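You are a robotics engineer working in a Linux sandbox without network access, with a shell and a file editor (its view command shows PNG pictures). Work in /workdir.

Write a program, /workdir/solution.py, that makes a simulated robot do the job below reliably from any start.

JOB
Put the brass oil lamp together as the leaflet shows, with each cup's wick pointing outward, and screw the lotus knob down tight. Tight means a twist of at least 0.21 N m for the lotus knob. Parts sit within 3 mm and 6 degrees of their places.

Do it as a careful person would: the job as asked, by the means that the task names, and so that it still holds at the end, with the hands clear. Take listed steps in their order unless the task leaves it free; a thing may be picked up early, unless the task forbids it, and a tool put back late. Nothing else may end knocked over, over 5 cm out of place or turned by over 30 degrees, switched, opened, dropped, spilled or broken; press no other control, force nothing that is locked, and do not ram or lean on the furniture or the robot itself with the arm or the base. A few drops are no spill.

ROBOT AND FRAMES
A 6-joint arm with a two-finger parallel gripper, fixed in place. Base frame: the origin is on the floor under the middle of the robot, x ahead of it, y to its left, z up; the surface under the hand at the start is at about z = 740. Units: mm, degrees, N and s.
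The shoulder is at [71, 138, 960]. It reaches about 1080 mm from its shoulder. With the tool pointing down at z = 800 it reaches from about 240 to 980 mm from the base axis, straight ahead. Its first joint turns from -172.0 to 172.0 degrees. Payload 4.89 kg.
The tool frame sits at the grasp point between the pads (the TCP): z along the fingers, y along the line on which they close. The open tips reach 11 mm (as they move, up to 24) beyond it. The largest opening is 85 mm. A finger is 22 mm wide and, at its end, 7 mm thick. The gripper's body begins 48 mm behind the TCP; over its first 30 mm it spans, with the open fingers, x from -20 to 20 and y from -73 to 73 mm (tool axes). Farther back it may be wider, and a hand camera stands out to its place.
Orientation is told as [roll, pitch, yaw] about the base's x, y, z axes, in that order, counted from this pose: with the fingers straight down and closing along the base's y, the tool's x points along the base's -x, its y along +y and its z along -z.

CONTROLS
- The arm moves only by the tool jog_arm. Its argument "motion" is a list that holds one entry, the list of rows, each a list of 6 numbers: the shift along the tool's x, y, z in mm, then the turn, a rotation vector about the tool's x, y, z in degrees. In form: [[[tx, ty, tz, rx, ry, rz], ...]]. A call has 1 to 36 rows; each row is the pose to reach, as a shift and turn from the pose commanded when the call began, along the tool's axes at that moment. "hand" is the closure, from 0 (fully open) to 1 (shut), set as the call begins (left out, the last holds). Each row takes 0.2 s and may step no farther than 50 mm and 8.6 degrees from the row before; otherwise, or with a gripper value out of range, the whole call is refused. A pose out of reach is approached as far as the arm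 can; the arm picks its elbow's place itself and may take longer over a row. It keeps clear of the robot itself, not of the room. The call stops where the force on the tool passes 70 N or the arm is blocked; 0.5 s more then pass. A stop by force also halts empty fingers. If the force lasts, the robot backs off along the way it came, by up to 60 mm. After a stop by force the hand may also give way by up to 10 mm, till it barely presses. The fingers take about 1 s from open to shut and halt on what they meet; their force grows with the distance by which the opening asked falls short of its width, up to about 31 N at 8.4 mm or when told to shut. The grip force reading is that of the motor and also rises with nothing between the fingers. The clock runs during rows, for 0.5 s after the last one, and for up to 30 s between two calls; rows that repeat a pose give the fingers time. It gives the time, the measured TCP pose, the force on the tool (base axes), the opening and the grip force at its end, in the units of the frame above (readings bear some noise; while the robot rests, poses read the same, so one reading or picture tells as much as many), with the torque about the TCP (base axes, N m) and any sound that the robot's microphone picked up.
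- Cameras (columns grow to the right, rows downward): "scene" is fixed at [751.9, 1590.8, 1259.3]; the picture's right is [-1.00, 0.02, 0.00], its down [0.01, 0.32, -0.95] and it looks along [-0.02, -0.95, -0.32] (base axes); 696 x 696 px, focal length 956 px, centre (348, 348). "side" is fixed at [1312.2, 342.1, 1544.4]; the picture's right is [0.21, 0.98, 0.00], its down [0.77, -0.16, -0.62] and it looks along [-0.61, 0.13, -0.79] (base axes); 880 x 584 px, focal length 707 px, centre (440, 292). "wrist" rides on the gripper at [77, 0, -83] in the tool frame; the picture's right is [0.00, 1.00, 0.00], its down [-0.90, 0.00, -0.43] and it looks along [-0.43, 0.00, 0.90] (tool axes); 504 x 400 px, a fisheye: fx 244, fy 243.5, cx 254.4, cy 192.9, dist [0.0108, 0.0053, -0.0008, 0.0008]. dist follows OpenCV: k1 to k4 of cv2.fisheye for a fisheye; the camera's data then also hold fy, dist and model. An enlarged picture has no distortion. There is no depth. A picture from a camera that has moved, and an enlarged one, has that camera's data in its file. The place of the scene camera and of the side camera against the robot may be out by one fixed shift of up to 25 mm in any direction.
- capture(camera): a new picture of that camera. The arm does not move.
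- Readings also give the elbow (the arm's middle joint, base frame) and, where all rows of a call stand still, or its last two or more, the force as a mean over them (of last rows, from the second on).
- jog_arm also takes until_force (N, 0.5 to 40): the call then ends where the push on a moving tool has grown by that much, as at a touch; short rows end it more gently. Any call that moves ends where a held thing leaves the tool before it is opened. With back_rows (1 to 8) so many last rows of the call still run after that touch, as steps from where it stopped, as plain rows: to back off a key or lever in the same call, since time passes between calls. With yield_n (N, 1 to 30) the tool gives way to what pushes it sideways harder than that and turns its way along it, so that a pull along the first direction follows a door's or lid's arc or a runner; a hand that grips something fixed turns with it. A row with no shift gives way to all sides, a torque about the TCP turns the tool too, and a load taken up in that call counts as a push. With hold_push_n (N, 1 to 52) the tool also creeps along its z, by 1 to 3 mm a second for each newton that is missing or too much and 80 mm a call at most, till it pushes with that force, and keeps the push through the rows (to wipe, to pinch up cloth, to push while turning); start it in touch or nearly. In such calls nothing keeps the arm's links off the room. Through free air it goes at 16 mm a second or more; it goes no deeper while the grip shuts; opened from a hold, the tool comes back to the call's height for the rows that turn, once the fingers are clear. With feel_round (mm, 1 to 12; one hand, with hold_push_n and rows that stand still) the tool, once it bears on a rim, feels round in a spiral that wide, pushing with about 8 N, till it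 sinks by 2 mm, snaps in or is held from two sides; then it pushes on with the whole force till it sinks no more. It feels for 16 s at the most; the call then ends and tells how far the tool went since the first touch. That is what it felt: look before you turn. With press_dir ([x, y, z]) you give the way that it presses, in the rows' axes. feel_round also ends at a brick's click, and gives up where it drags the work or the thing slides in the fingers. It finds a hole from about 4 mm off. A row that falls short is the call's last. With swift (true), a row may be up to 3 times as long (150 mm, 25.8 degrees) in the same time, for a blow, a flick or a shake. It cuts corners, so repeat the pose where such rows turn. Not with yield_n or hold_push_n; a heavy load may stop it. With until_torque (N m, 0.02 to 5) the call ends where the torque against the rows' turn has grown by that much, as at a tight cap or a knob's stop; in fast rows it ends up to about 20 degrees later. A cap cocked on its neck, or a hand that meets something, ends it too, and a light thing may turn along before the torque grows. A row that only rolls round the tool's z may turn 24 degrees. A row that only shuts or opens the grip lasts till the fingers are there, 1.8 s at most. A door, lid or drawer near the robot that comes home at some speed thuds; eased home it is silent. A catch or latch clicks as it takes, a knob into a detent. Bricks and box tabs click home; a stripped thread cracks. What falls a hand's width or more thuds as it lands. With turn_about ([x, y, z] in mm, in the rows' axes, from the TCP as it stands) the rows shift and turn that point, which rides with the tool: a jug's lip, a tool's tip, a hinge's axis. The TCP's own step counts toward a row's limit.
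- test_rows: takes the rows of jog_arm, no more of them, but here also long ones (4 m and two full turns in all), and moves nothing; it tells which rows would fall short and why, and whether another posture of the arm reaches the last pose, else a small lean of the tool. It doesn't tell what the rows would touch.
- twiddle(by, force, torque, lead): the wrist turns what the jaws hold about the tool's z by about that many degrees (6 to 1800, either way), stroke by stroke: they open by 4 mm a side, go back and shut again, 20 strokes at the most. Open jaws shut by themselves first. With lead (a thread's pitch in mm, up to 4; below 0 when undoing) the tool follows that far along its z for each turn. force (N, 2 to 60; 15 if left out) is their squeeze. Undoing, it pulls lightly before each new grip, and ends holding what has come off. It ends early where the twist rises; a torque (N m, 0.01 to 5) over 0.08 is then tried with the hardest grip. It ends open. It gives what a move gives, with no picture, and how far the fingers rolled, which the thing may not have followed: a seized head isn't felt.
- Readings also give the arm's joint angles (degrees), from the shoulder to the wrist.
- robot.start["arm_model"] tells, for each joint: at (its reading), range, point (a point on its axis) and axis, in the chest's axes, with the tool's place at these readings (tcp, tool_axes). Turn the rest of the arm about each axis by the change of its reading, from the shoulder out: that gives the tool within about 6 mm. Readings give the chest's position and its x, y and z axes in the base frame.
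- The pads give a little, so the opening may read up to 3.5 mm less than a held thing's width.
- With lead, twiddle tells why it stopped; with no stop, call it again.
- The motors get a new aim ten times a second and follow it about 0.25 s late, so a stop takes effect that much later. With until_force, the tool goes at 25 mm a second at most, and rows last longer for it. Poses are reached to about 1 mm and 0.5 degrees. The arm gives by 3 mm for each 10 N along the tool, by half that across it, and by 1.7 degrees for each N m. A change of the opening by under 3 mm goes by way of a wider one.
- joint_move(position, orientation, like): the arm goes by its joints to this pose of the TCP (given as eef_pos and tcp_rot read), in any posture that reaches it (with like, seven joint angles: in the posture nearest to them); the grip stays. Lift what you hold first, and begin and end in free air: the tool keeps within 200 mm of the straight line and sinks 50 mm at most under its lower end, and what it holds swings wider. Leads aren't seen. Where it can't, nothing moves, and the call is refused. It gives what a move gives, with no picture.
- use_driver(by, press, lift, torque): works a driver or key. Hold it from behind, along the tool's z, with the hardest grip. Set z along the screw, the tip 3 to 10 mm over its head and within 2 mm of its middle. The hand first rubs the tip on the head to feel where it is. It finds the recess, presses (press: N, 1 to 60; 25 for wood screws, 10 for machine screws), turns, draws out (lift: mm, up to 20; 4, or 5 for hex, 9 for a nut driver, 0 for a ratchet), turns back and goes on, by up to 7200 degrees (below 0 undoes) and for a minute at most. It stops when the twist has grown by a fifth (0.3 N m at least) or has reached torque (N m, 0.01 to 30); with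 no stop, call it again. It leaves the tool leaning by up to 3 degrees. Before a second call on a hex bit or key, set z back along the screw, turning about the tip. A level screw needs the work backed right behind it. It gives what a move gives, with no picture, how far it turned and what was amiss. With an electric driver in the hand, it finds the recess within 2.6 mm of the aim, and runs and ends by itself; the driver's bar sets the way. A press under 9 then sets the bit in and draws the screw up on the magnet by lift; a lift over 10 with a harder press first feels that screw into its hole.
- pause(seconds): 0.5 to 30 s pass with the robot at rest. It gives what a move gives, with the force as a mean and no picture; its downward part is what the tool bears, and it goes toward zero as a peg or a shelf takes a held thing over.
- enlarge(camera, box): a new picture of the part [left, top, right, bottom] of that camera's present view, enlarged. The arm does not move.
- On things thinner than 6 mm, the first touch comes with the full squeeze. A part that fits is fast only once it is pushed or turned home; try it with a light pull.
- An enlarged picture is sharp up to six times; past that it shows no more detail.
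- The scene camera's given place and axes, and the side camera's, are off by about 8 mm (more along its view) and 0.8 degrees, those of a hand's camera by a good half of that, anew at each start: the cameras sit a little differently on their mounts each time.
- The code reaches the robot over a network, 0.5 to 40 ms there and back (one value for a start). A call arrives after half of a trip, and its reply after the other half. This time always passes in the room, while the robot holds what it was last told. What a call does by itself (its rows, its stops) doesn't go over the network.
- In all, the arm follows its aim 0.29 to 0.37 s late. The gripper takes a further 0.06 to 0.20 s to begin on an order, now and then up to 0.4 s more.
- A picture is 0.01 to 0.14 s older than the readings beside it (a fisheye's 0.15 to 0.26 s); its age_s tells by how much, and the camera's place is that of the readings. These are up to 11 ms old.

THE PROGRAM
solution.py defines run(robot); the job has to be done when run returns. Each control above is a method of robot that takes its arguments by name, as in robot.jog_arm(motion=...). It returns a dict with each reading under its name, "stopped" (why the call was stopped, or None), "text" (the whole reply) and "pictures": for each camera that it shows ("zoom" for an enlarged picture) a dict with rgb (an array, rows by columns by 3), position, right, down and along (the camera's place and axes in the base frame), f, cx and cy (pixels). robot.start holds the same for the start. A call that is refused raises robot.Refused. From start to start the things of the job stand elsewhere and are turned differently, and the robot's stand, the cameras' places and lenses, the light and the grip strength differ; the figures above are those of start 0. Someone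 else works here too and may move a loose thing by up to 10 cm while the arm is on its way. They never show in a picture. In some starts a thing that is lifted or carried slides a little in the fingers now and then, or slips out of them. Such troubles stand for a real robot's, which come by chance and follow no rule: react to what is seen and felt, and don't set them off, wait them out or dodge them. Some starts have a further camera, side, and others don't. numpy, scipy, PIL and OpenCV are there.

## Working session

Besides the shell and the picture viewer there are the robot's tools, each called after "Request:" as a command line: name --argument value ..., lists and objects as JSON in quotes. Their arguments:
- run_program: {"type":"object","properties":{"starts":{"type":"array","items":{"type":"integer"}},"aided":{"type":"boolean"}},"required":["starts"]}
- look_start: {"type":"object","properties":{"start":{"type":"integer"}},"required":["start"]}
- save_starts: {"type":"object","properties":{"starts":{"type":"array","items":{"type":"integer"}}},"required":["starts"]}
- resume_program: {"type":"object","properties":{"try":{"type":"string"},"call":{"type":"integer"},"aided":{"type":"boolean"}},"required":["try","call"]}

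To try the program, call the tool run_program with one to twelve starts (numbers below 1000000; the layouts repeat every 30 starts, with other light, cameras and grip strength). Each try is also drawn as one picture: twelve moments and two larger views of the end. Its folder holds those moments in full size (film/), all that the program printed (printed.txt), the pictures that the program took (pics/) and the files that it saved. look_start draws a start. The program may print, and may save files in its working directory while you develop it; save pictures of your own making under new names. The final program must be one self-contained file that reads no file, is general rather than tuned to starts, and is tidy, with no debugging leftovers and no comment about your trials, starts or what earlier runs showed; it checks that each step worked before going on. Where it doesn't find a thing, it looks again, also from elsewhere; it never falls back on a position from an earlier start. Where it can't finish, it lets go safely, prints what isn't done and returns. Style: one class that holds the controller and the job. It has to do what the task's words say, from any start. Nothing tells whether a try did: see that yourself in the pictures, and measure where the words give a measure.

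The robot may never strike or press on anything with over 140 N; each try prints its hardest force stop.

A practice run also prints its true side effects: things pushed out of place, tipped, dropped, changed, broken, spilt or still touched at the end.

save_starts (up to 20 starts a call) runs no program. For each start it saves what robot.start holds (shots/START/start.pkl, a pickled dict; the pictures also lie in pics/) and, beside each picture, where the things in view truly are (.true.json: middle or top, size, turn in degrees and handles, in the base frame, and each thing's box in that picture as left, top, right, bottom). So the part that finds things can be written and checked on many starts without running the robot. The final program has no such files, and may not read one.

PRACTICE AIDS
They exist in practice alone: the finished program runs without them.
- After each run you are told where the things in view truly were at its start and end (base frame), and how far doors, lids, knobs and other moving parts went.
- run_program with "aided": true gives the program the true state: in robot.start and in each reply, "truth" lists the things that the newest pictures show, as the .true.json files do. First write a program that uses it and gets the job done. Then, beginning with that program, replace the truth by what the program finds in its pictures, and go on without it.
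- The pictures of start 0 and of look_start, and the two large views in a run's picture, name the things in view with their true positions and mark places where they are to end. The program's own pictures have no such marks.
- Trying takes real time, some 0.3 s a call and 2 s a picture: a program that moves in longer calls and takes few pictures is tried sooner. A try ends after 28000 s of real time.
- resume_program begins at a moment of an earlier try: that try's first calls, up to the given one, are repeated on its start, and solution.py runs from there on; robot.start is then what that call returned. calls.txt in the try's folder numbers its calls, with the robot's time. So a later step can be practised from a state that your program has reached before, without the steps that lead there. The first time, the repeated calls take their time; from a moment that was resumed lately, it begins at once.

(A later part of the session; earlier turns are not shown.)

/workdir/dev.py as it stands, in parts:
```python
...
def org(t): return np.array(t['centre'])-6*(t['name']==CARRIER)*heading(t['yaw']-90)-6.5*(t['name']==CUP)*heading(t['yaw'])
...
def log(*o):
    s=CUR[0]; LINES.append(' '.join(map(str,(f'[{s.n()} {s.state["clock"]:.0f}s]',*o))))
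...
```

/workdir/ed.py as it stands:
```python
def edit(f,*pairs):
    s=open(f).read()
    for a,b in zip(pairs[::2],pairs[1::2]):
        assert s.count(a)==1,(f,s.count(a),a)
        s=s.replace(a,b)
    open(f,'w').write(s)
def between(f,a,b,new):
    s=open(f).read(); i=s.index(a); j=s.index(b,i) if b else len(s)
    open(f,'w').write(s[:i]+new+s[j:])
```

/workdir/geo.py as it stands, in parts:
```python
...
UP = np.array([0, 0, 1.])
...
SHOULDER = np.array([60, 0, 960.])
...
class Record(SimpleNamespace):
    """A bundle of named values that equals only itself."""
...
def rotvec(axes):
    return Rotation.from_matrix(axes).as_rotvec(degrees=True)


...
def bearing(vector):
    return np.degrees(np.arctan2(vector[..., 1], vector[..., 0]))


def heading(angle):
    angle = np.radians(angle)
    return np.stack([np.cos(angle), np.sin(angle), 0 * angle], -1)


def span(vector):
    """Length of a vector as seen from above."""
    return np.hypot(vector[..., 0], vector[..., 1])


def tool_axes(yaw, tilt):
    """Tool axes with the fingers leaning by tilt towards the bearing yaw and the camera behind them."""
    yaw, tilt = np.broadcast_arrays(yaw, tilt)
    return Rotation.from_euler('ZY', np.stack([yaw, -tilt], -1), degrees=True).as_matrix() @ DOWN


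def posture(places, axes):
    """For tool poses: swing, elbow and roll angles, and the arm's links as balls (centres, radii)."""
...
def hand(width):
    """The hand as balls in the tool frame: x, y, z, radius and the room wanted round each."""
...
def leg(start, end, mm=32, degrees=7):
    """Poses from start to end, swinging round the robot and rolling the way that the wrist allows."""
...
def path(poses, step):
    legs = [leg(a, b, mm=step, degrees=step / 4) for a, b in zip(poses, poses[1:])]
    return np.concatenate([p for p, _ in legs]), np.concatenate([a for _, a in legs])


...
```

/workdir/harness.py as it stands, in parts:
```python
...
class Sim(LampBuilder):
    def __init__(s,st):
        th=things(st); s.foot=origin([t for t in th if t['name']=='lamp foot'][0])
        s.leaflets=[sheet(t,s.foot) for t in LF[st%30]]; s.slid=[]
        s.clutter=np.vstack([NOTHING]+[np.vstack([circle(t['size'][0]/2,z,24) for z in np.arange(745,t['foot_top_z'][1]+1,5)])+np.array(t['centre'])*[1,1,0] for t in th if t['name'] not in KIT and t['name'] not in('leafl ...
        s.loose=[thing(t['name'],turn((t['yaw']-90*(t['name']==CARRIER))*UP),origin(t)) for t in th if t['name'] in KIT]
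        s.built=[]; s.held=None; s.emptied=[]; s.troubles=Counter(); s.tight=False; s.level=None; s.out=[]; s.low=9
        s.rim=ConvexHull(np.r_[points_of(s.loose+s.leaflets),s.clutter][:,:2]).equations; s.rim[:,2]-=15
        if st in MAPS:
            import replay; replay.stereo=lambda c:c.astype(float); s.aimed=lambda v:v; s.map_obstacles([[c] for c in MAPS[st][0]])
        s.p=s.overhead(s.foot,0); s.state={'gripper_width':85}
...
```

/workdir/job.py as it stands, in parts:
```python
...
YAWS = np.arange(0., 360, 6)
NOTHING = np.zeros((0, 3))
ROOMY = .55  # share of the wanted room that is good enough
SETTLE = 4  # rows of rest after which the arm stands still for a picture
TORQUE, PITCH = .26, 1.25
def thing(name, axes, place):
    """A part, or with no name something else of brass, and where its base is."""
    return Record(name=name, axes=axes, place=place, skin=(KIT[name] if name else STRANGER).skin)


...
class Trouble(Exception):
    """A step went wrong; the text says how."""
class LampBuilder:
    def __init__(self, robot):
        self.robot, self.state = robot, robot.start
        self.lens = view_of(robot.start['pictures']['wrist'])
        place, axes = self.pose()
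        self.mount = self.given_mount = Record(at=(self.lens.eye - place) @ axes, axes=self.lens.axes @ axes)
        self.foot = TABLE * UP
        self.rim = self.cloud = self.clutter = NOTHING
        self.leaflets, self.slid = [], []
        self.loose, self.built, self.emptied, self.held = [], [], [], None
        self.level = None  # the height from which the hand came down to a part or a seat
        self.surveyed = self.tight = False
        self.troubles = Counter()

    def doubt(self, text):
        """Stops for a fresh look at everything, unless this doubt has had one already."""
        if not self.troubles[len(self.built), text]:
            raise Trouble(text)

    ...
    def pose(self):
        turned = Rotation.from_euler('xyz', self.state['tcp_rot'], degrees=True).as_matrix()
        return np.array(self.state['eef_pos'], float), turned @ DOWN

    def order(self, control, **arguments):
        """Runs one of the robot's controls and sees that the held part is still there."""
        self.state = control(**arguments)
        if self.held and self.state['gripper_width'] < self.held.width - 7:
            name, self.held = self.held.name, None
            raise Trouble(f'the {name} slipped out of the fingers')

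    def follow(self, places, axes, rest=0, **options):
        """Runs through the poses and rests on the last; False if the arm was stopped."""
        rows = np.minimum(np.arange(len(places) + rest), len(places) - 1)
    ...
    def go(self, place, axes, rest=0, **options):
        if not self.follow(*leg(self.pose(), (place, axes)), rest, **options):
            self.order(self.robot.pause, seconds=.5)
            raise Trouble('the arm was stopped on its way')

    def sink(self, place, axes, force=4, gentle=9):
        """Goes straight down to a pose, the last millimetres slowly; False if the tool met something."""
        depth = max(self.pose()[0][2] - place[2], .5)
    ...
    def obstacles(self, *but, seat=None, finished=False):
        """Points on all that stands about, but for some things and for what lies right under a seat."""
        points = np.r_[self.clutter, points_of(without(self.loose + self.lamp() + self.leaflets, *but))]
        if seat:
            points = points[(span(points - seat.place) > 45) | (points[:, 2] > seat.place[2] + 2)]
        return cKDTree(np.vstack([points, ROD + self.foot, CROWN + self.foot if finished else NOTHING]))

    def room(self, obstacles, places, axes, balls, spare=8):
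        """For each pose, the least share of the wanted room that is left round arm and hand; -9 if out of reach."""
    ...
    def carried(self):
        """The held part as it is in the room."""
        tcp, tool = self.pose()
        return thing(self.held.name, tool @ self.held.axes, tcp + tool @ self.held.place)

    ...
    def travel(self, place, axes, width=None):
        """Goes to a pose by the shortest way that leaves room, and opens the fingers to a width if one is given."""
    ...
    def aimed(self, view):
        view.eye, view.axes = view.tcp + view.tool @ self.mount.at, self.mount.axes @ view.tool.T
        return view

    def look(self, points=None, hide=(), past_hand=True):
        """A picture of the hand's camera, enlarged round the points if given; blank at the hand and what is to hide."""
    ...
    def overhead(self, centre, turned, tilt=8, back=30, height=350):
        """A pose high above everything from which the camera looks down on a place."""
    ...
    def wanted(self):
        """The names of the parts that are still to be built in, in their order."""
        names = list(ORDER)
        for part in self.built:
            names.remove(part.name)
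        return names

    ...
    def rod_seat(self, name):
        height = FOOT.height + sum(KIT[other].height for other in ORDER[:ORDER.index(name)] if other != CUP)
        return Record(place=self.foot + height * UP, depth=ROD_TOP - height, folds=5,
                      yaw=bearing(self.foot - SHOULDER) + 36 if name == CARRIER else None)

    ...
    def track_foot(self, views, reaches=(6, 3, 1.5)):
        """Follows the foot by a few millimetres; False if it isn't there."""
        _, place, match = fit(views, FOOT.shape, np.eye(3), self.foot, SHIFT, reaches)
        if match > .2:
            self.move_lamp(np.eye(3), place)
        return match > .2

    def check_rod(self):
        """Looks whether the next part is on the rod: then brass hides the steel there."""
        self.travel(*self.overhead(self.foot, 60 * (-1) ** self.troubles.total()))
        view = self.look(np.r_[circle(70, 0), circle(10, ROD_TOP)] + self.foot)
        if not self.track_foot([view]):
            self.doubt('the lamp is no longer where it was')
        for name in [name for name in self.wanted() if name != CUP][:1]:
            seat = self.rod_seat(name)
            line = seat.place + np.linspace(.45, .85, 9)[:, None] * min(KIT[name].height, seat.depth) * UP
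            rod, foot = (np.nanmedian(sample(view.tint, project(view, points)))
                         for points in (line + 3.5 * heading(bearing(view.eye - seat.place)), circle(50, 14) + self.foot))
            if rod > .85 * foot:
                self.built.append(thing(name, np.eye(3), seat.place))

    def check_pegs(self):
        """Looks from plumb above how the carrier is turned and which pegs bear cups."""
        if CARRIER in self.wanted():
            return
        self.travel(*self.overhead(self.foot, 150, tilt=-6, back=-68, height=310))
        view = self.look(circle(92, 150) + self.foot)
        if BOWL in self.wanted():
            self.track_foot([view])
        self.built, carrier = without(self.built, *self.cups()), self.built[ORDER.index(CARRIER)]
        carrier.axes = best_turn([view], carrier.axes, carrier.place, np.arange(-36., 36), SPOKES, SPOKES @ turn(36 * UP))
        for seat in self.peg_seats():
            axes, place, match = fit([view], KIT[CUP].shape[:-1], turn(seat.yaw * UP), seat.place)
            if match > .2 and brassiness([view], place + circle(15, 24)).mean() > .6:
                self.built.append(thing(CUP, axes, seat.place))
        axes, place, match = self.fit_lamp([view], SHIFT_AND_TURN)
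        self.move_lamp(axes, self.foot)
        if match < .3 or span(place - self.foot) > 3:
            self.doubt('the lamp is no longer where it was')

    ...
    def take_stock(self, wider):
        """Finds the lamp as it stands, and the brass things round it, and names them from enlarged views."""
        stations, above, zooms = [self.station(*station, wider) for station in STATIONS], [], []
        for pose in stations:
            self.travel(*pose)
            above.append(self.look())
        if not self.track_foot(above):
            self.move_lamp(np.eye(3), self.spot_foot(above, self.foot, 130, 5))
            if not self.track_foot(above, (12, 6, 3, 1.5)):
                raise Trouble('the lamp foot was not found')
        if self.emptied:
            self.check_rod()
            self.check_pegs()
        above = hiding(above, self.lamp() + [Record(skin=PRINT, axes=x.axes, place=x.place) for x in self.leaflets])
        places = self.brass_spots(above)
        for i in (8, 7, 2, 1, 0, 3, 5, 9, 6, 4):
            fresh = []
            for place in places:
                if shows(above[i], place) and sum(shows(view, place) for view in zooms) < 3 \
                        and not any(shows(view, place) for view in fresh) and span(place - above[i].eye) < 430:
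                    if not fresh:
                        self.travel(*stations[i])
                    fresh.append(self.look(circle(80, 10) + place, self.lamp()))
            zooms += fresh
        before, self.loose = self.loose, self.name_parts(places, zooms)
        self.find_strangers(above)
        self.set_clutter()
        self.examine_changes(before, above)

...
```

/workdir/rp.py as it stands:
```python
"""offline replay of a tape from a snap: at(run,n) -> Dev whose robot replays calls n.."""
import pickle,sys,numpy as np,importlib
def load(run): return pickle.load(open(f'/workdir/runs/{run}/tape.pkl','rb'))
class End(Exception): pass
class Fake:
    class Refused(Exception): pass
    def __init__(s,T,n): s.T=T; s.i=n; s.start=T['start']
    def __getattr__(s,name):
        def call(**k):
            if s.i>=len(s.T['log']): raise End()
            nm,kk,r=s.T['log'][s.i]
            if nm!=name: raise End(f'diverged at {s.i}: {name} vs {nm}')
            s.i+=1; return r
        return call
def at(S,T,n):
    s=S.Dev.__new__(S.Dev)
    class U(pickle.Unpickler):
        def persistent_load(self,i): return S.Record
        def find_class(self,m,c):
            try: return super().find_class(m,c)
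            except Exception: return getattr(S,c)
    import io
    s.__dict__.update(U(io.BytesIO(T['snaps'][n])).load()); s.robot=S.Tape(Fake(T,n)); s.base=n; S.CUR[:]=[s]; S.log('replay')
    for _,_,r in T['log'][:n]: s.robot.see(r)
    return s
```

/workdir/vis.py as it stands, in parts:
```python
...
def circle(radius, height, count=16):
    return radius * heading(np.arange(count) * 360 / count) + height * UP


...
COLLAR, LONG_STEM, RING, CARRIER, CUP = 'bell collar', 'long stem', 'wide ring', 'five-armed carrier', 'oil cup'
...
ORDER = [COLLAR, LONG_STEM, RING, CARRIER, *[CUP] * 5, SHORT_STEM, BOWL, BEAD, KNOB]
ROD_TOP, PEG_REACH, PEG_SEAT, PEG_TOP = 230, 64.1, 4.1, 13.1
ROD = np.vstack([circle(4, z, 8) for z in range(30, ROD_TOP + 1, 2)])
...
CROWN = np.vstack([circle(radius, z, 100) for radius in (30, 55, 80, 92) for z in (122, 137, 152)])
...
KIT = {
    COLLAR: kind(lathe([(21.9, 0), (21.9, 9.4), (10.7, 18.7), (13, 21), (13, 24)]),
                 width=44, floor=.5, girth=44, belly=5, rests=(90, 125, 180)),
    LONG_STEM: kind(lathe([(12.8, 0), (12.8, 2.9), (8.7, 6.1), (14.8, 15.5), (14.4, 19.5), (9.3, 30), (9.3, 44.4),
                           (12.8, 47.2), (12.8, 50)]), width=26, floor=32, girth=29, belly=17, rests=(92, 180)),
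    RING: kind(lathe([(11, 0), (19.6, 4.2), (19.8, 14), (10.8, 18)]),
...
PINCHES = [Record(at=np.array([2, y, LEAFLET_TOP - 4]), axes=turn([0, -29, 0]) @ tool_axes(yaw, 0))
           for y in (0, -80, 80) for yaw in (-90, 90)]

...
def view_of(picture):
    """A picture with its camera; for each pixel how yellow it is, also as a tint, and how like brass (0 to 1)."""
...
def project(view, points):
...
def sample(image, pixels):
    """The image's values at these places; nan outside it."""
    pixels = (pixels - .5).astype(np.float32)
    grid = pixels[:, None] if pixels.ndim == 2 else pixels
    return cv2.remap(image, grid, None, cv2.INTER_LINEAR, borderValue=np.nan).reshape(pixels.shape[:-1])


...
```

View /workdir/v/a.png

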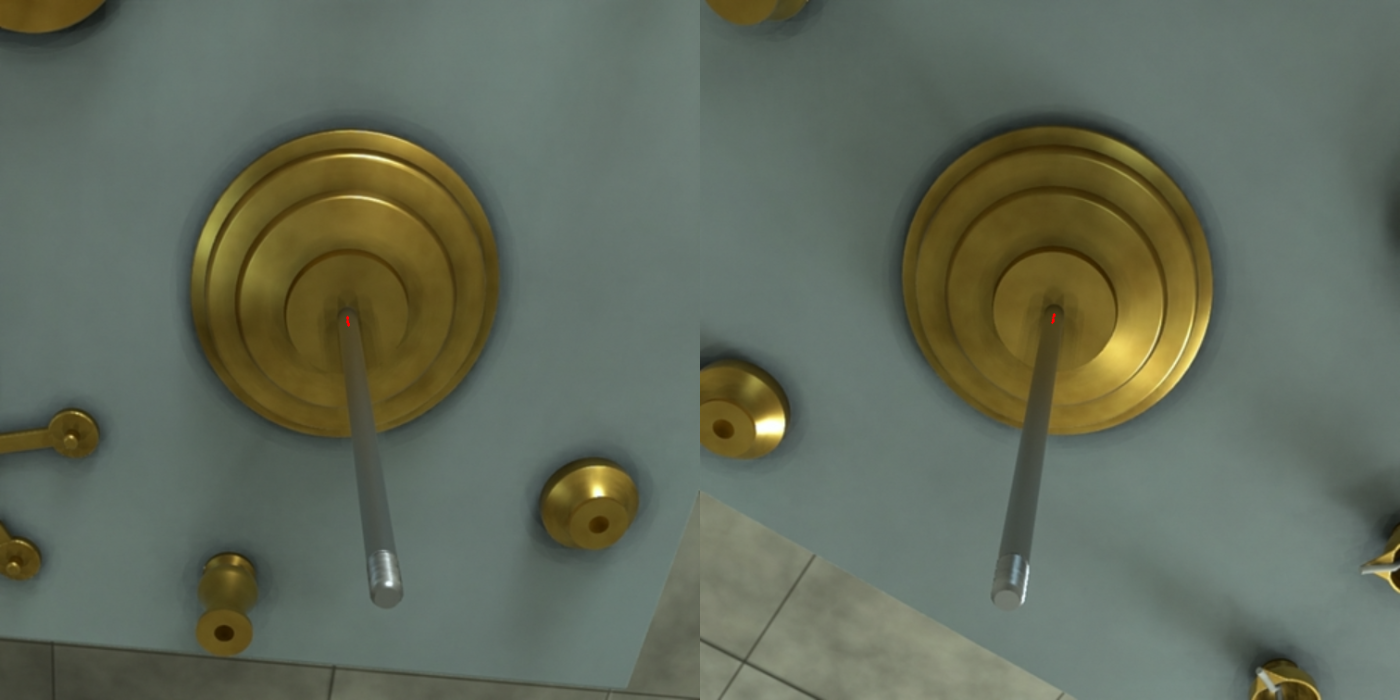

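```bash
cd /workdir; cat > t44.py <<'E'
"""collect check_rod pictures -> v/rods.pkl"""
import rp,solution as S,numpy as np,pickle,glob,os,re
out=[]
for run in sorted(os.path.basename(r) for r in glob.glob('runs/02[458]_*')):
    T=rp.load(run)
    for m in re.finditer(r'\[(\d+) \d+s\] rod (.*)',open(f'runs/{run}/log.txt').read()):
        n=int(m[1])+1
        if n not in T['snaps']: n=min(k for k in T['snaps'] if k>=n)
        s=rp.at(S,T,n); nm,k,r=T['log'][n-1]
        if nm!='enlarge': continue
        pic=r['pictures']['zoom']; v=S.view_of(pic); v.tcp=s.pose()[0]; v.tool=v.axes.T@s.given_mount.axes; s.aimed(v)
        on=[t['name'] for t in s.robot.truth.values() if t['name'] in S.KIT and t['name']!=S.CUP and S.span(S.org(t)-s.foot)<8]
        if run=='028_start5' and n>280: continue
        out.append(dict(run=run,n=n,rgb=pic['rgb'],cam=dict(eye=v.eye,axes=v.axes,f=v.f,centre=v.centre,dist=None),foot=s.foot,on=on))
pickle.dump(out,open('v/rods.pkl','wb')); print(len(out))
E
python3 t44.py; cat > t45.py <<'E'
from replay import *
D=pickle.load(open('v/rods.pkl','rb')); names=[n for n in ORDER if n!=CUP]; res={}
s=LampBuilder.__new__(LampBuilder)
for d in D:
    v=Record(**d['cam']); rgb=d['rgb'].astype(np.float32); Y=rgb[...,1]-rgb[...,2]; Tn=Y/(rgb.sum(2)+12); G=rgb.mean(2); RB=rgb[...,0]-rgb[...,2]; s.foot=d['foot']; k=len(d['on'])
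    for i in (k-1,k):
        if not 0<=i<8: continue
        name=names[i]; seat=s.rod_seat(name); u=heading(bearing(v.eye-seat.place)); w=np.cross(UP,u)
        line=seat.place+np.linspace(.45,.85,9)[:,None]*min(KIT[name].height,seat.depth)*UP+3.5*u
        f=lambda im,p:np.nanmedian(sample(im,project(v,p)))
        ring=circle(50,14)+s.foot
        F=[f(Tn,line)/f(Tn,ring),f(Y,line)/f(Y,ring),f(RB,line)/f(RB,ring),f(Y,line)/min(f(Y,line+7*w),f(Y,line-7*w))]
        res.setdefault((name,i<k),[]).append(F)
for (name,on),F in sorted(res.items(),key=lambda x:(names.index(x[0][0]),x[0][1])):
    F=np.array(F); print(f'{name:20}',on,len(F),*[f'{a:.2f}..{b:.2f} ' for a,b in zip(F.min(0),F.max(0))])
E
python3 t45.py
```

```text
Traceback (most recent call last):
  File "/workdir/t44.py", line 11, in <module>
    pic=r['pictures']['zoom']; v=S.view_of(pic); v.tcp=s.pose()[0]; v.tool=v.axes.T@s.given_mount.axes; s.aimed(v)
                                                                                    ^^^^^^^^^^^^^
AttributeError: 'Dev' object has no attribute 'given_mount'
Traceback (most recent call last):
  File "/workdir/t45.py", line 2, in <module>
    D=pickle.load(open('v/rods.pkl','rb')); names=[n for n in ORDER if n!=CUP]; res={}
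                  ~~~~^^^^^^^^^^^^^^^^^^^
FileNotFoundError: [Errno 2] No such file or directory: 'v/rods.pkl'
```

```bash
cd /workdir && sed -i 's/v.tool=v.axes.T@s.given_mount.axes/v.tool=v.axes.T@s.given_mount.axes if hasattr(s,"given_mount") else s.pose()[1]/' t44.py && python3 t44.py && python3 t45.py
```

```text
122
bell collar          False 2 0.68..0.92  0.59..0.72  0.61..0.71  0.78..0.83 
bell collar          True 15 0.97..1.05  0.73..0.86  0.75..0.86  0.77..1.00 
long stem            False 15 0.58..0.85  0.53..0.63  0.48..0.64  0.58..0.84 
long stem            True 14 0.97..1.05  0.75..0.92  0.78..0.90  0.84..1.16 
wide ring            False 14 0.46..0.72  0.37..0.53  0.35..0.54  0.40..0.59 
wide ring            True 15 0.96..1.07  0.72..0.83  0.74..0.85  0.74..0.90 
five-armed carrier   False 15 0.55..0.75  0.40..0.57  0.41..0.58  0.44..0.71 
five-armed carrier   True 31 0.97..1.06  0.76..0.86  0.77..0.88  0.70..0.94 
short stem           False 31 0.22..0.44  0.21..0.38  0.10..0.38  0.28..0.78 
short stem           True 10 0.90..1.04  0.84..1.01  0.87..0.99  0.75..1.25 
top bowl             False 10 0.26..0.49  0.29..0.43  0.18..0.42  0.27..0.47 
top bowl             True 12 0.91..1.21  0.82..1.09  0.78..1.18  0.84..1.11 
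small bead           False 12 0.07..0.24  0.09..0.24  -0.09..0.20  0.07..0.25 
small bead           True 10 0.94..1.02  0.77..1.02  0.74..0.96  0.71..0.96 
lotus knob           False 10 0.05..0.20  0.08..0.27  -0.15..0.23  0.06..0.29 
lotus knob           True 13 0.94..1.20  0.38..0.96  0.49..1.03  0.50..1.72 
```

```bash
cd /workdir && grep -l "meet the robot" runs/*/calls.txt 2>/dev/null | head; python3 - <<'E'
import pickle,glob,collections
for f in sorted(glob.glob('runs/02[2-8]_*/tape.pkl')):
    try: T=pickle.load(open(f,'rb'))
    except Exception as e: continue
    for i,(n,k,r) in enumerate(T['log']):
        for key in r:
            if key.startswith('out of reach'): print(f[5:-9],i,r['eef_pos'],r['joint angles'],str(r[key])[:110])
E
python3 - <<'E'
import cv2,glob
ims=[cv2.imread(f'/workdir/shots/{s}/pics/'+sorted(x.split('/')[-1] for x in glob.glob(f'/workdir/shots/{s}/pics/*scene.png'))[0]) for s in (5,6,21)]
import numpy as np
cv2.imwrite('/workdir/v/a.png',np.hstack([cv2.resize(i,(620,620)) for i in ims]))
E
```

```text
023_start13 35 [348.7, 732.3, 1020.5] [67.6, 68.3, 0.0, 1.8, 50.4, 120.4, 125.6] row 1 (row 1: joint 3 at its end (1 is at the shoulder); short by 9.0 mm and 0.0 degrees)
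028_start5 145 [244.7, 407.9, 1045.7] [49.2, -16.6, 0.0, 126.6, 131.8, 91.7, 27.6] row 3 (row 3: the arm would meet the robot's body; short by 14.0 mm and 8.0 degrees)
028_start5 146 [244.9, 407.9, 1045.6] [49.2, -16.6, 0.0, 126.6, 131.8, 91.7, 27.5] row 1 (row 1: the arm would meet the robot's body; short by 12.0 mm and 5.0 degrees)
028_start5 208 [245.7, 425.1, 1077.0] [44.9, -17.4, 0.0, 122.5, 126.5, 81.3, 64.5] row 11 (row 11: the arm would meet the robot's body; short by 22.0 mm and 6.0 degrees)
028_start5 718 [191.7, 429.9, 1040.8] [44.4, -17.6, 0.0, 126.7, 123.2, 70.3, 27.1] row 1 (row 1: the arm would meet the robot's body; short by 13.0 mm and 3.0 degrees)
028_start5 719 [191.7, 430.1, 1040.5] [44.4, -17.6, 0.0, 126.6, 123.3, 70.4, 27.1] row 1 (row 1: the arm would meet the robot's body; short by 21.0 mm and 5.0 degrees)
```

View /workdir/v/a.png

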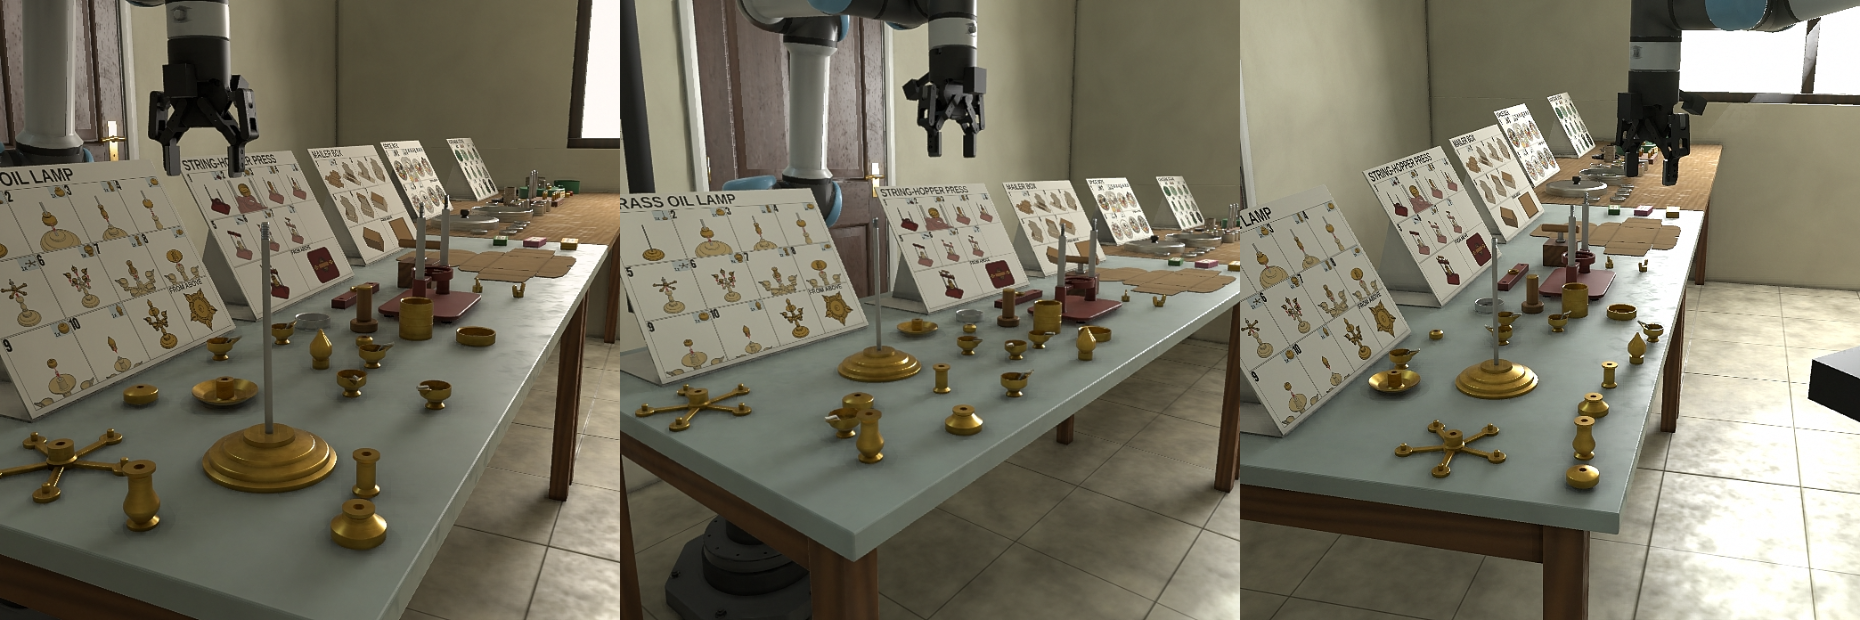

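```bash
cd /workdir && cat > dev_x.py <<'E'
def run(robot):
    s=LampBuilder(robot); here,frame=s.pose(); import re; out=[]
    for b in range(-130,171,10):
        P=[];A=[]
        start=(SHOULDER*[1,1,0]+560*heading(b)+1100*UP,tool_axes(b,0))
        p,a=leg((here,frame),start,mm=200,degrees=30); n=len(p)
        r=np.arange(540,230,-12.); p=np.r_[p,SHOULDER*[1,1,0]+r[:,None]*heading(b)+1100*UP][:36]; a=np.r_[a,[start[1]]*len(r)][:36]
        rows=np.c_[(p-here)@frame,rotvec(frame.T@a)]
        try: t=robot.test_rows(motion=[rows.tolist()])['text']
        except robot.Refused as e: t='REF '+str(e)
        out.append((b,n,p,a,t))
    import pickle; pickle.dump(out,open('x.pkl','wb')); print(out[18][-1][:500])
E
cat geo.py vis.py job.py dev_x.py > solution.py
```

```text
(no output)
```

Request:
resume_program --try "028_start5" --call 0

```text
refused: call: 1 to 721 in that try
```

Request:
resume_program --try "028_start5" --call 1

```text
start 5: the program crashed; ended at 1 s after 0 calls; force stops 0; side effects: none; picture: runs/029_start5/film.png
truly, at the start (base frame, mm): lamp foot middle [403.0, 776.0, 855.0], turned -180.0 degrees; bell collar middle [488.0, 903.0, 752.0], turned -60.0 degrees; long stem middle [548.0, 739.0, 765.0], turned -129.0 degrees; wide ring middle [325.0, 561.0, 749.0], turned -86.0 degrees; five-armed carrier middle [492.0, 607.0, 751.0], turned -166.0 degrees; short stem middle [420.0, 882.0, 758.0], turned 114.0 degrees; top bowl middle [279.0, 648.0, 753.0], turned -172.0 degrees; small bead middle [2.0, 713.0, 747.0], turned 88.0 degrees; oil cup middle [201.0, 874.0, 754.0], turned -24.0 degrees; oil cup middle [83.0, 763.0, 754.0], turned 130.0 degrees; oil cup middle [204.0, 779.0, 754.0], turned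 35.0 degrees; oil cup middle [139.0, 559.0, 754.0], turned 132.0 degrees; oil cup middle [32.0, 598.0, 754.0], turned 162.0 degrees; lotus knob middle [119.0, 697.0, 766.0], turned -73.0 degrees; leaflet middle [220.0, 402.0, 873.0], turned 180.0 degrees; star die middle [-70.0, 595.0, 748.0], turned 0.0 degrees
truly, at the end (base frame, mm): lamp foot middle [403.0, 776.0, 855.0], turned -180.0 degrees; bell collar middle [488.0, 903.0, 752.0], turned -60.0 degrees; long stem middle [548.0, 739.0, 765.0], turned -129.0 degrees; wide ring middle [325.0, 561.0, 749.0], turned -86.0 degrees; five-armed carrier middle [492.0, 607.0, 751.0], turned -166.0 degrees; short stem middle [420.0, 882.0, 758.0], turned 114.0 degrees; top bowl middle [279.0, 648.0, 753.0], turned -172.0 degrees; small bead middle [2.0, 713.0, 747.0], turned 88.0 degrees; oil cup middle [201.0, 874.0, 754.0], turned -24.0 degrees; oil cup middle [83.0, 763.0, 754.0], turned 130.0 degrees; oil cup middle [204.0, 779.0, 754.0], turned 35.0 degrees; oil cup middle [139.0, 559.0, 754.0], turned 132.0 degrees; oil cup middle [32.0, 598.0, 754.0], turned 162.0 degrees; lotus knob middle [119.0, 697.0, 766.0], turned -73.0 degrees; leaflet middle [220.0, 402.0, 873.0], turned 180.0 degrees; star die middle [-70.0, 595.0, 748.0], turned 0.0 degrees
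Traceback (most recent call last):
  File "solution.py", line 1474, in run
    s=LampBuilder(robot); here,frame=s.pose(); import re; out=[]
  File "solution.py", line 577, in __init__
    self.lens = view_of(robot.start['pictures']['wrist'])
                        ~~~~~~~~~~~~~~~~~~~~~~~^^^^^^^^^
KeyError: 'wrist'
```

```bash
cd /workdir && sed -i 's/s=LampBuilder(robot); here/s=LampBuilder.__new__(LampBuilder); s.state=robot.pause(seconds=.5); here/' dev_x.py && cat geo.py vis.py job.py dev_x.py > solution.py
```

```text
(no output)
```

Request:
resume_program --try "028_start5" --call 1

```text
start 5: the program ran to its end; ended at 3 s after 32 calls; force stops 0; side effects: none; picture: runs/030_start5/film.png
truly, at the start (base frame, mm): lamp foot middle [403.0, 776.0, 855.0], turned -180.0 degrees; bell collar middle [488.0, 903.0, 752.0], turned -60.0 degrees; long stem middle [548.0, 739.0, 765.0], turned -129.0 degrees; wide ring middle [325.0, 561.0, 749.0], turned -86.0 degrees; five-armed carrier middle [492.0, 607.0, 751.0], turned -166.0 degrees; short stem middle [420.0, 882.0, 758.0], turned 114.0 degrees; top bowl middle [279.0, 648.0, 753.0], turned -172.0 degrees; small bead middle [2.0, 713.0, 747.0], turned 88.0 degrees; oil cup middle [201.0, 874.0, 754.0], turned -24.0 degrees; oil cup middle [83.0, 763.0, 754.0], turned 130.0 degrees; oil cup middle [204.0, 779.0, 754.0], turned 35.0 degrees; oil cup middle [139.0, 559.0, 754.0], turned 132.0 degrees; oil cup middle [32.0, 598.0, 754.0], turned 162.0 degrees; lotus knob middle [119.0, 697.0, 766.0], turned -73.0 degrees; leaflet middle [220.0, 402.0, 873.0], turned 180.0 degrees; star die middle [-70.0, 595.0, 748.0], turned 0.0 degrees
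truly, at the end (base frame, mm): lamp foot middle [403.0, 776.0, 855.0], turned -180.0 degrees; bell collar middle [488.0, 903.0, 752.0], turned -60.0 degrees; long stem middle [548.0, 739.0, 765.0], turned -129.0 degrees; wide ring middle [325.0, 561.0, 749.0], turned -86.0 degrees; five-armed carrier middle [492.0, 607.0, 751.0], turned -166.0 degrees; short stem middle [420.0, 882.0, 758.0], turned 114.0 degrees; top bowl middle [279.0, 648.0, 753.0], turned -172.0 degrees; small bead middle [2.0, 713.0, 747.0], turned 88.0 degrees; oil cup middle [201.0, 874.0, 754.0], turned -24.0 degrees; oil cup middle [83.0, 763.0, 754.0], turned 130.0 degrees; oil cup middle [204.0, 779.0, 754.0], turned 35.0 degrees; oil cup middle [139.0, 559.0, 754.0], turned 132.0 degrees; oil cup middle [32.0, 598.0, 754.0], turned 162.0 degrees; lotus knob middle [119.0, 697.0, 766.0], turned -73.0 degrees; leaflet middle [220.0, 402.0, 873.0], turned 180.0 degrees; star die middle [-70.0, 595.0, 748.0], turned 0.0 degrees
every row is in reach
```

```bash
cd /workdir && python3 - <<'E'
from replay import *
import re
for b,n,p,a,t in pickle.load(open('runs/030_start5/x.pkl','rb')):
    m=re.search(r'rows? (\d+)',t)
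    sw,bend,roll,c,r=posture(p,a); i=int(m[1])-1 if m else len(p)-1
    e=c[i,18]-7*heading(sw[i]+90); lean=np.degrees(np.arcsin((e-SHOULDER)@heading(sw[i])/425))
    print(b,n,i,f'swing {sw[i]:.0f} lean {lean:.0f} bend {bend[i]:.0f}',np.round(c[i,16]),np.round(c[i,18]),t[:110].replace('\n',' '))
E
```

```text
-130 8 3 swing 140 lean 9 bend 87 [ -78.  -65. 1380.] [   6.   36. 1380.] would fall short: row 4, 5, 6, 7, 8, 9, 10, 11, 12, 13, 14, 15, 16, 17, 18, 19, 20, 21, 22, 23, 24, 25, 26, 27
-120 9 4 swing 154 lean 9 bend 88 [ -57.  -97. 1380.] [  -0.   21. 1380.] would fall short: row 5, 6, 7, 8, 9, 10, 11, 12, 13, 14, 15, 16, 17, 18, 19, 20, 21, 22, 23, 24, 25, 26, 27, 2
-110 9 3 swing 141 lean 9 bend 87 [ -79.  -65. 1380.] [   5.   36. 1380.] would fall short: row 4, 5, 6, 7, 8, 9, 10, 11, 12, 13, 14, 15, 16, 17, 18, 19, 20, 21, 22, 23, 24, 25, 26, 27
-100 10 12 swing -115 lean 1 bend 95 [ 181.  -66. 1385.] [  63.  -11. 1385.] would fall short: row 13, 14, 15, 16, 17, 18, 19, 20, 21, 22, 23, 24, 25, 26, 27, 28, 29, 30, 31, 32, 33, 34, 
-90 9 19 swing -109 lean -13 bend 107 [ 220.   44. 1375.] [  96.   86. 1375.] would fall short: row 20, 21, 22, 23, 24, 25, 26, 27, 28, 29, 30, 31, 32, 33, 34, 35 (row 20: the arm would me
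-80 8 33 swing -114 lean -42 bend 122 [ 303.  206. 1274.] [ 183.  259. 1274.] every row is in reach
-70 8 33 swing -104 lean -42 bend 122 [ 263.  245. 1274.] [ 136.  277. 1274.] every row is in reach
-60 7 32 swing -94 lean -42 bend 122 [ 217.  277. 1274.] [  87.  286. 1274.] every row is in reach
-50 7 32 swing -84 lean -42 bend 122 [ 167.  300. 1274.] [  37.  286. 1274.] every row is in reach
-40 6 31 swing -74 lean -42 bend 122 [ 113.  314. 1274.] [ -13.  278. 1274.] every row is in reach
-30 6 31 swing -64 lean -42 bend 122 [  58.  318. 1274.] [ -60.  261. 1274.] every row is in reach
-20 5 30 swing -54 lean -42 bend 122 [   3.  313. 1274.] [-103.  236. 1274.] every row is in reach
-10 5 30 swing -44 lean -42 bend 122 [ -51.  298. 1274.] [-142.  204. 1274.] every row is in reach
0 4 29 swing -34 lean -42 bend 122 [-101.  275. 1274.] [-174.  166. 1274.] every row is in reach
10 4 29 swing -24 lean -42 bend 122 [-146.  243. 1274.] [-199.  123. 1274.] every row is in reach
20 3 28 swing -14 lean -42 bend 122 [-185.  203. 1274.] [-217.   76. 1274.] every row is in reach
30 3 28 swing -4 lean -42 bend 122 [-217.  157. 1274.] [-226.   27. 1274.] every row is in reach
40 2 27 swing 6 lean -42 bend 122 [-240.  107. 1274.] [-226.  -23. 1274.] every row is in reach
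50 2 27 swing 16 lean -42 bend 122 [-254.   53. 1274.] [-218.  -73. 1274.] every row is in reach
60 2 16 swing 39 lean -20 bend 112 [-139.   17. 1360.] [ -57.  -85. 1360.] would fall short: row 17, 18, 19, 20, 21, 22, 23, 24, 25, 26, 27, 28 (row 17: the arm would meet the robot's b
70 3 16 swing 50 lean -18 bend 111 [-130.  -11. 1364.] [ -31.  -96. 1364.] would fall short: row 17, 18, 19, 20, 21, 22, 23, 24, 25, 26, 27, 28, 29 (row 17: the arm would meet the robot
80 3 15 swing 60 lean -16 bend 110 [-119.  -34. 1368.] [  -5.  -99. 1368.] would fall short: row 16, 17, 18, 19, 20, 21, 22, 23, 24, 25, 26, 27, 28, 29 (row 16: the arm would meet the r
90 4 17 swing 70 lean -18 bend 111 [-115.  -75. 1364.] [   8. -121. 1364.] would fall short: row 18, 19, 20, 21, 22, 23, 24, 25, 26, 27, 28, 29, 30 (row 18: the arm would meet the robot
100 4 15 swing 81 lean -14 bend 109 [ -93.  -82. 1372.] [  36. -103. 1372.] would fall short: row 16, 17, 18, 19, 20, 21, 22, 23, 24, 25, 26, 27, 28, 29, 30 (row 16: the arm would meet t
110 4 13 swing 92 lean -11 bend 106 [ -75.  -84. 1377.] [  56.  -80. 1377.] would fall short: row 14, 15, 16, 17, 18, 19, 20, 21, 22, 23, 24, 25, 26, 27, 28, 29, 30 (row 14: the arm woul
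120 4 11 swing 103 lean -7 bend 103 [ -62.  -84. 1382.] [  65.  -54. 1382.] would fall short: row 12, 13, 14, 15, 16, 17, 18, 19, 20, 21, 22, 23, 24, 25, 26, 27, 28, 29, 30 (row 12: the 
130 5 9 swing 114 lean -2 bend 98 [ -59.  -71. 1385.] [  60.  -18. 1385.] would fall short: row 10, 11, 12, 13, 14, 15, 16, 17, 18, 19, 20, 21, 22, 23, 24, 25, 26, 27, 28, 29, 30, 31 (
140 5 7 swing 125 lean 1 bend 95 [ -58.  -72. 1385.] [  49.    3. 1385.] would fall short: row 8, 9, 10, 11, 12, 13, 14, 15, 16, 17, 18, 19, 20, 21, 22, 23, 24, 25, 26, 27, 28, 29, 30
150 6 5 swing 136 lean 7 bend 89 [ -74.  -62. 1382.] [  16.   32. 1382.] would fall short: row 6, 7, 8, 9, 10, 11, 12, 13, 14, 15, 16, 17, 18, 19, 20, 21, 22, 23, 24, 25, 26, 27, 28, 
160 6 5 swing 146 lean 7 bend 89 [ -61.  -85. 1382.] [  11.   24. 1382.] would fall short: row 6, 7, 8, 9, 10, 11, 12, 13, 14, 15, 16, 17, 18, 19, 20, 21, 22, 23, 24, 25, 26, 27, 28, 
170 6 4 swing 141 lean 8 bend 88 [ -72.  -71. 1381.] [  11.   31. 1381.] would fall short: row 5, 6, 7, 8, 9, 10, 11, 12, 13, 14, 15, 16, 17, 18, 19, 20, 21, 22, 23, 24, 25, 26, 27, 2
```

```bash
cd /workdir && python3 - <<'E'
from ed import *
edit('job.py',
"NOTHING = np.zeros((0, 3))\n","NOTHING = np.zeros((0, 3))\nMAST = np.vstack([circle(55, z) for z in range(1320, 1500, 20)]) + [-165, -145, 0]  # the robot's own\n",
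"np.vstack([points, ROD + self.foot, CROWN","np.vstack([points, MAST, ROD + self.foot, CROWN",
'''            self.order(self.robot.pause, seconds=.5)
            raise Trouble('the arm was stopped on its way')
''','''            self.order(self.robot.pause, seconds=.5)
            raise Trouble('the arm was stopped on its way')
        if np.linalg.norm(self.pose()[0] - place) > 12:
            raise Trouble('the arm fell short')
''',
'''        self.state = control(**arguments)
        if self.held and self.state['gripper_width'] < self.held.width - 7:
            name, self.held = self.held.name, None
            raise Trouble(f'the {name} slipped out of the fingers')
''','''        self.state = control(**arguments)
        if self.held:
            self.last = self.carried()
            if self.state['gripper_width'] < self.held.width - 7:
                self.held = None
                raise Trouble(f'the {self.last.name} slipped out of the fingers')
''',
"        self.level = None  # the height","        self.last = None  # the part that was held last, where it was then\n        self.level = None  # the height",
"        if self.emptied:\n            self.check_rod()","        if self.last:\n            self.check_rod()")
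between('job.py','    def check_rod','    def check_pegs','''    def check_rod(self):
        """Looks whether the next part, if it was let go over the rod, is on it: then brass hides the steel there."""
        name = self.last.name
        if self.wanted()[:1] != [name] or name == CUP or span(self.last.place - self.foot) > 25:
            return
        self.travel(*self.overhead(self.foot, 60 * (-1) ** self.troubles.total()))
        view = self.look(np.r_[circle(70, 0), circle(10, ROD_TOP)] + self.foot)
        if not self.track_foot([view]):
            self.doubt('the lamp is no longer where it was')
        seat = self.rod_seat(name)
        line = seat.place + 3.5 * heading(bearing(view.eye - seat.place)) \\
            + np.linspace(.45, .85, 9)[:, None] * min(KIT[name].height, seat.depth) * UP
        rod, foot = (np.nanmedian(sample(view.tint, project(view, p))) for p in (line, circle(50, 14) + self.foot))
        if rod > (.93 if CARRIER in self.wanted() else .75) * foot:  # low down, the steel mirrors the foot
            self.built.append(thing(name, np.eye(3), seat.place))

''')
edit('vis.py',"for y in (0, -80, 80) for","for y in (0, -80, 80, -150, 150) for")
edit('harness.py',"s.held=None; s.emptied=[];","s.held=None; s.last=None; s.emptied=[];")
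E
python3 - <<'E'
from harness import *
import re
s=Sim(5); ob=cKDTree(MAST); o=[]
for b,n,p,a,t in pickle.load(open('runs/030_start5/x.pkl','rb')):
    m=re.search(r'rows? (\d+)',t)
    if m and 'body' in t: i=int(m[1])-1; o.append((b,round(s.room(ob,p[i:i+1],a[i:i+1],hand(50))[0],1)))
print(*o)
E
(python3 harness.py 5 2 11 > h1.txt 2>&1 &  python3 harness.py 26 28 14 > h2.txt 2>&1; wait); cat h1.txt h2.txt
```

```text
(-130, np.float64(-2.5)) (-120, np.float64(-2.3)) (-110, np.float64(-2.5)) (-100, np.float64(2.0)) (-90, np.float64(2.0)) (60, np.float64(0.5)) (70, np.float64(-0.1)) (80, np.float64(-1.4)) (90, np.float64(-3.9)) (100, np.float64(-3.6)) (110, np.float64(-3.0)) (120, np.float64(-2.2)) (130, np.float64(-1.7)) (140, np.float64(-1.6)) (150, np.float64(-2.2)) (160, np.float64(-2.3)) (170, np.float64(-2.3))
5 r848 75s aside short stem 357; SLIDE [ -90. -180.] 0 pinch -150 inland 56; (True 1s); SLIDE [ 90. 180.] 0 pinch -150 inland 137; twist4 room -0.1
2 r852 79s SLIDE [ -0. -90.] 15 pinch -80 inland 113; (True 0s); SLIDE [23. 87.] -15 pinch -80 inland 118; twist4 room -0.1
11 r701 89s SLIDE [ -30. -120.] 0 pinch 0 inland 89; (True 8s); SLIDE [ 30. 120.] 0 pinch 0 inland 130
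26 r827 69s SLIDE [ -0. -30.] -30 pinch 0 inland 116; (True 0s); SLIDE [-15.  26.] 30 pinch 0 inland 125; twist4 room 0.1
28 r739 77s SLIDE [-30. -60.] 0 pinch 0 inland 95; (True 0s); oil cup r782 room 0.91 t-0; oil cup r902 room 0.89 t-0; SLIDE [30. 60.] 0 pinch 0 inland 125
14 r754 117s aside oil cup 273; SLIDE [ -30. -120.] 0 pinch 0 inland 85; (True 1s); SLIDE [ 30. 120.] 0 pinch 0 inland 122
```

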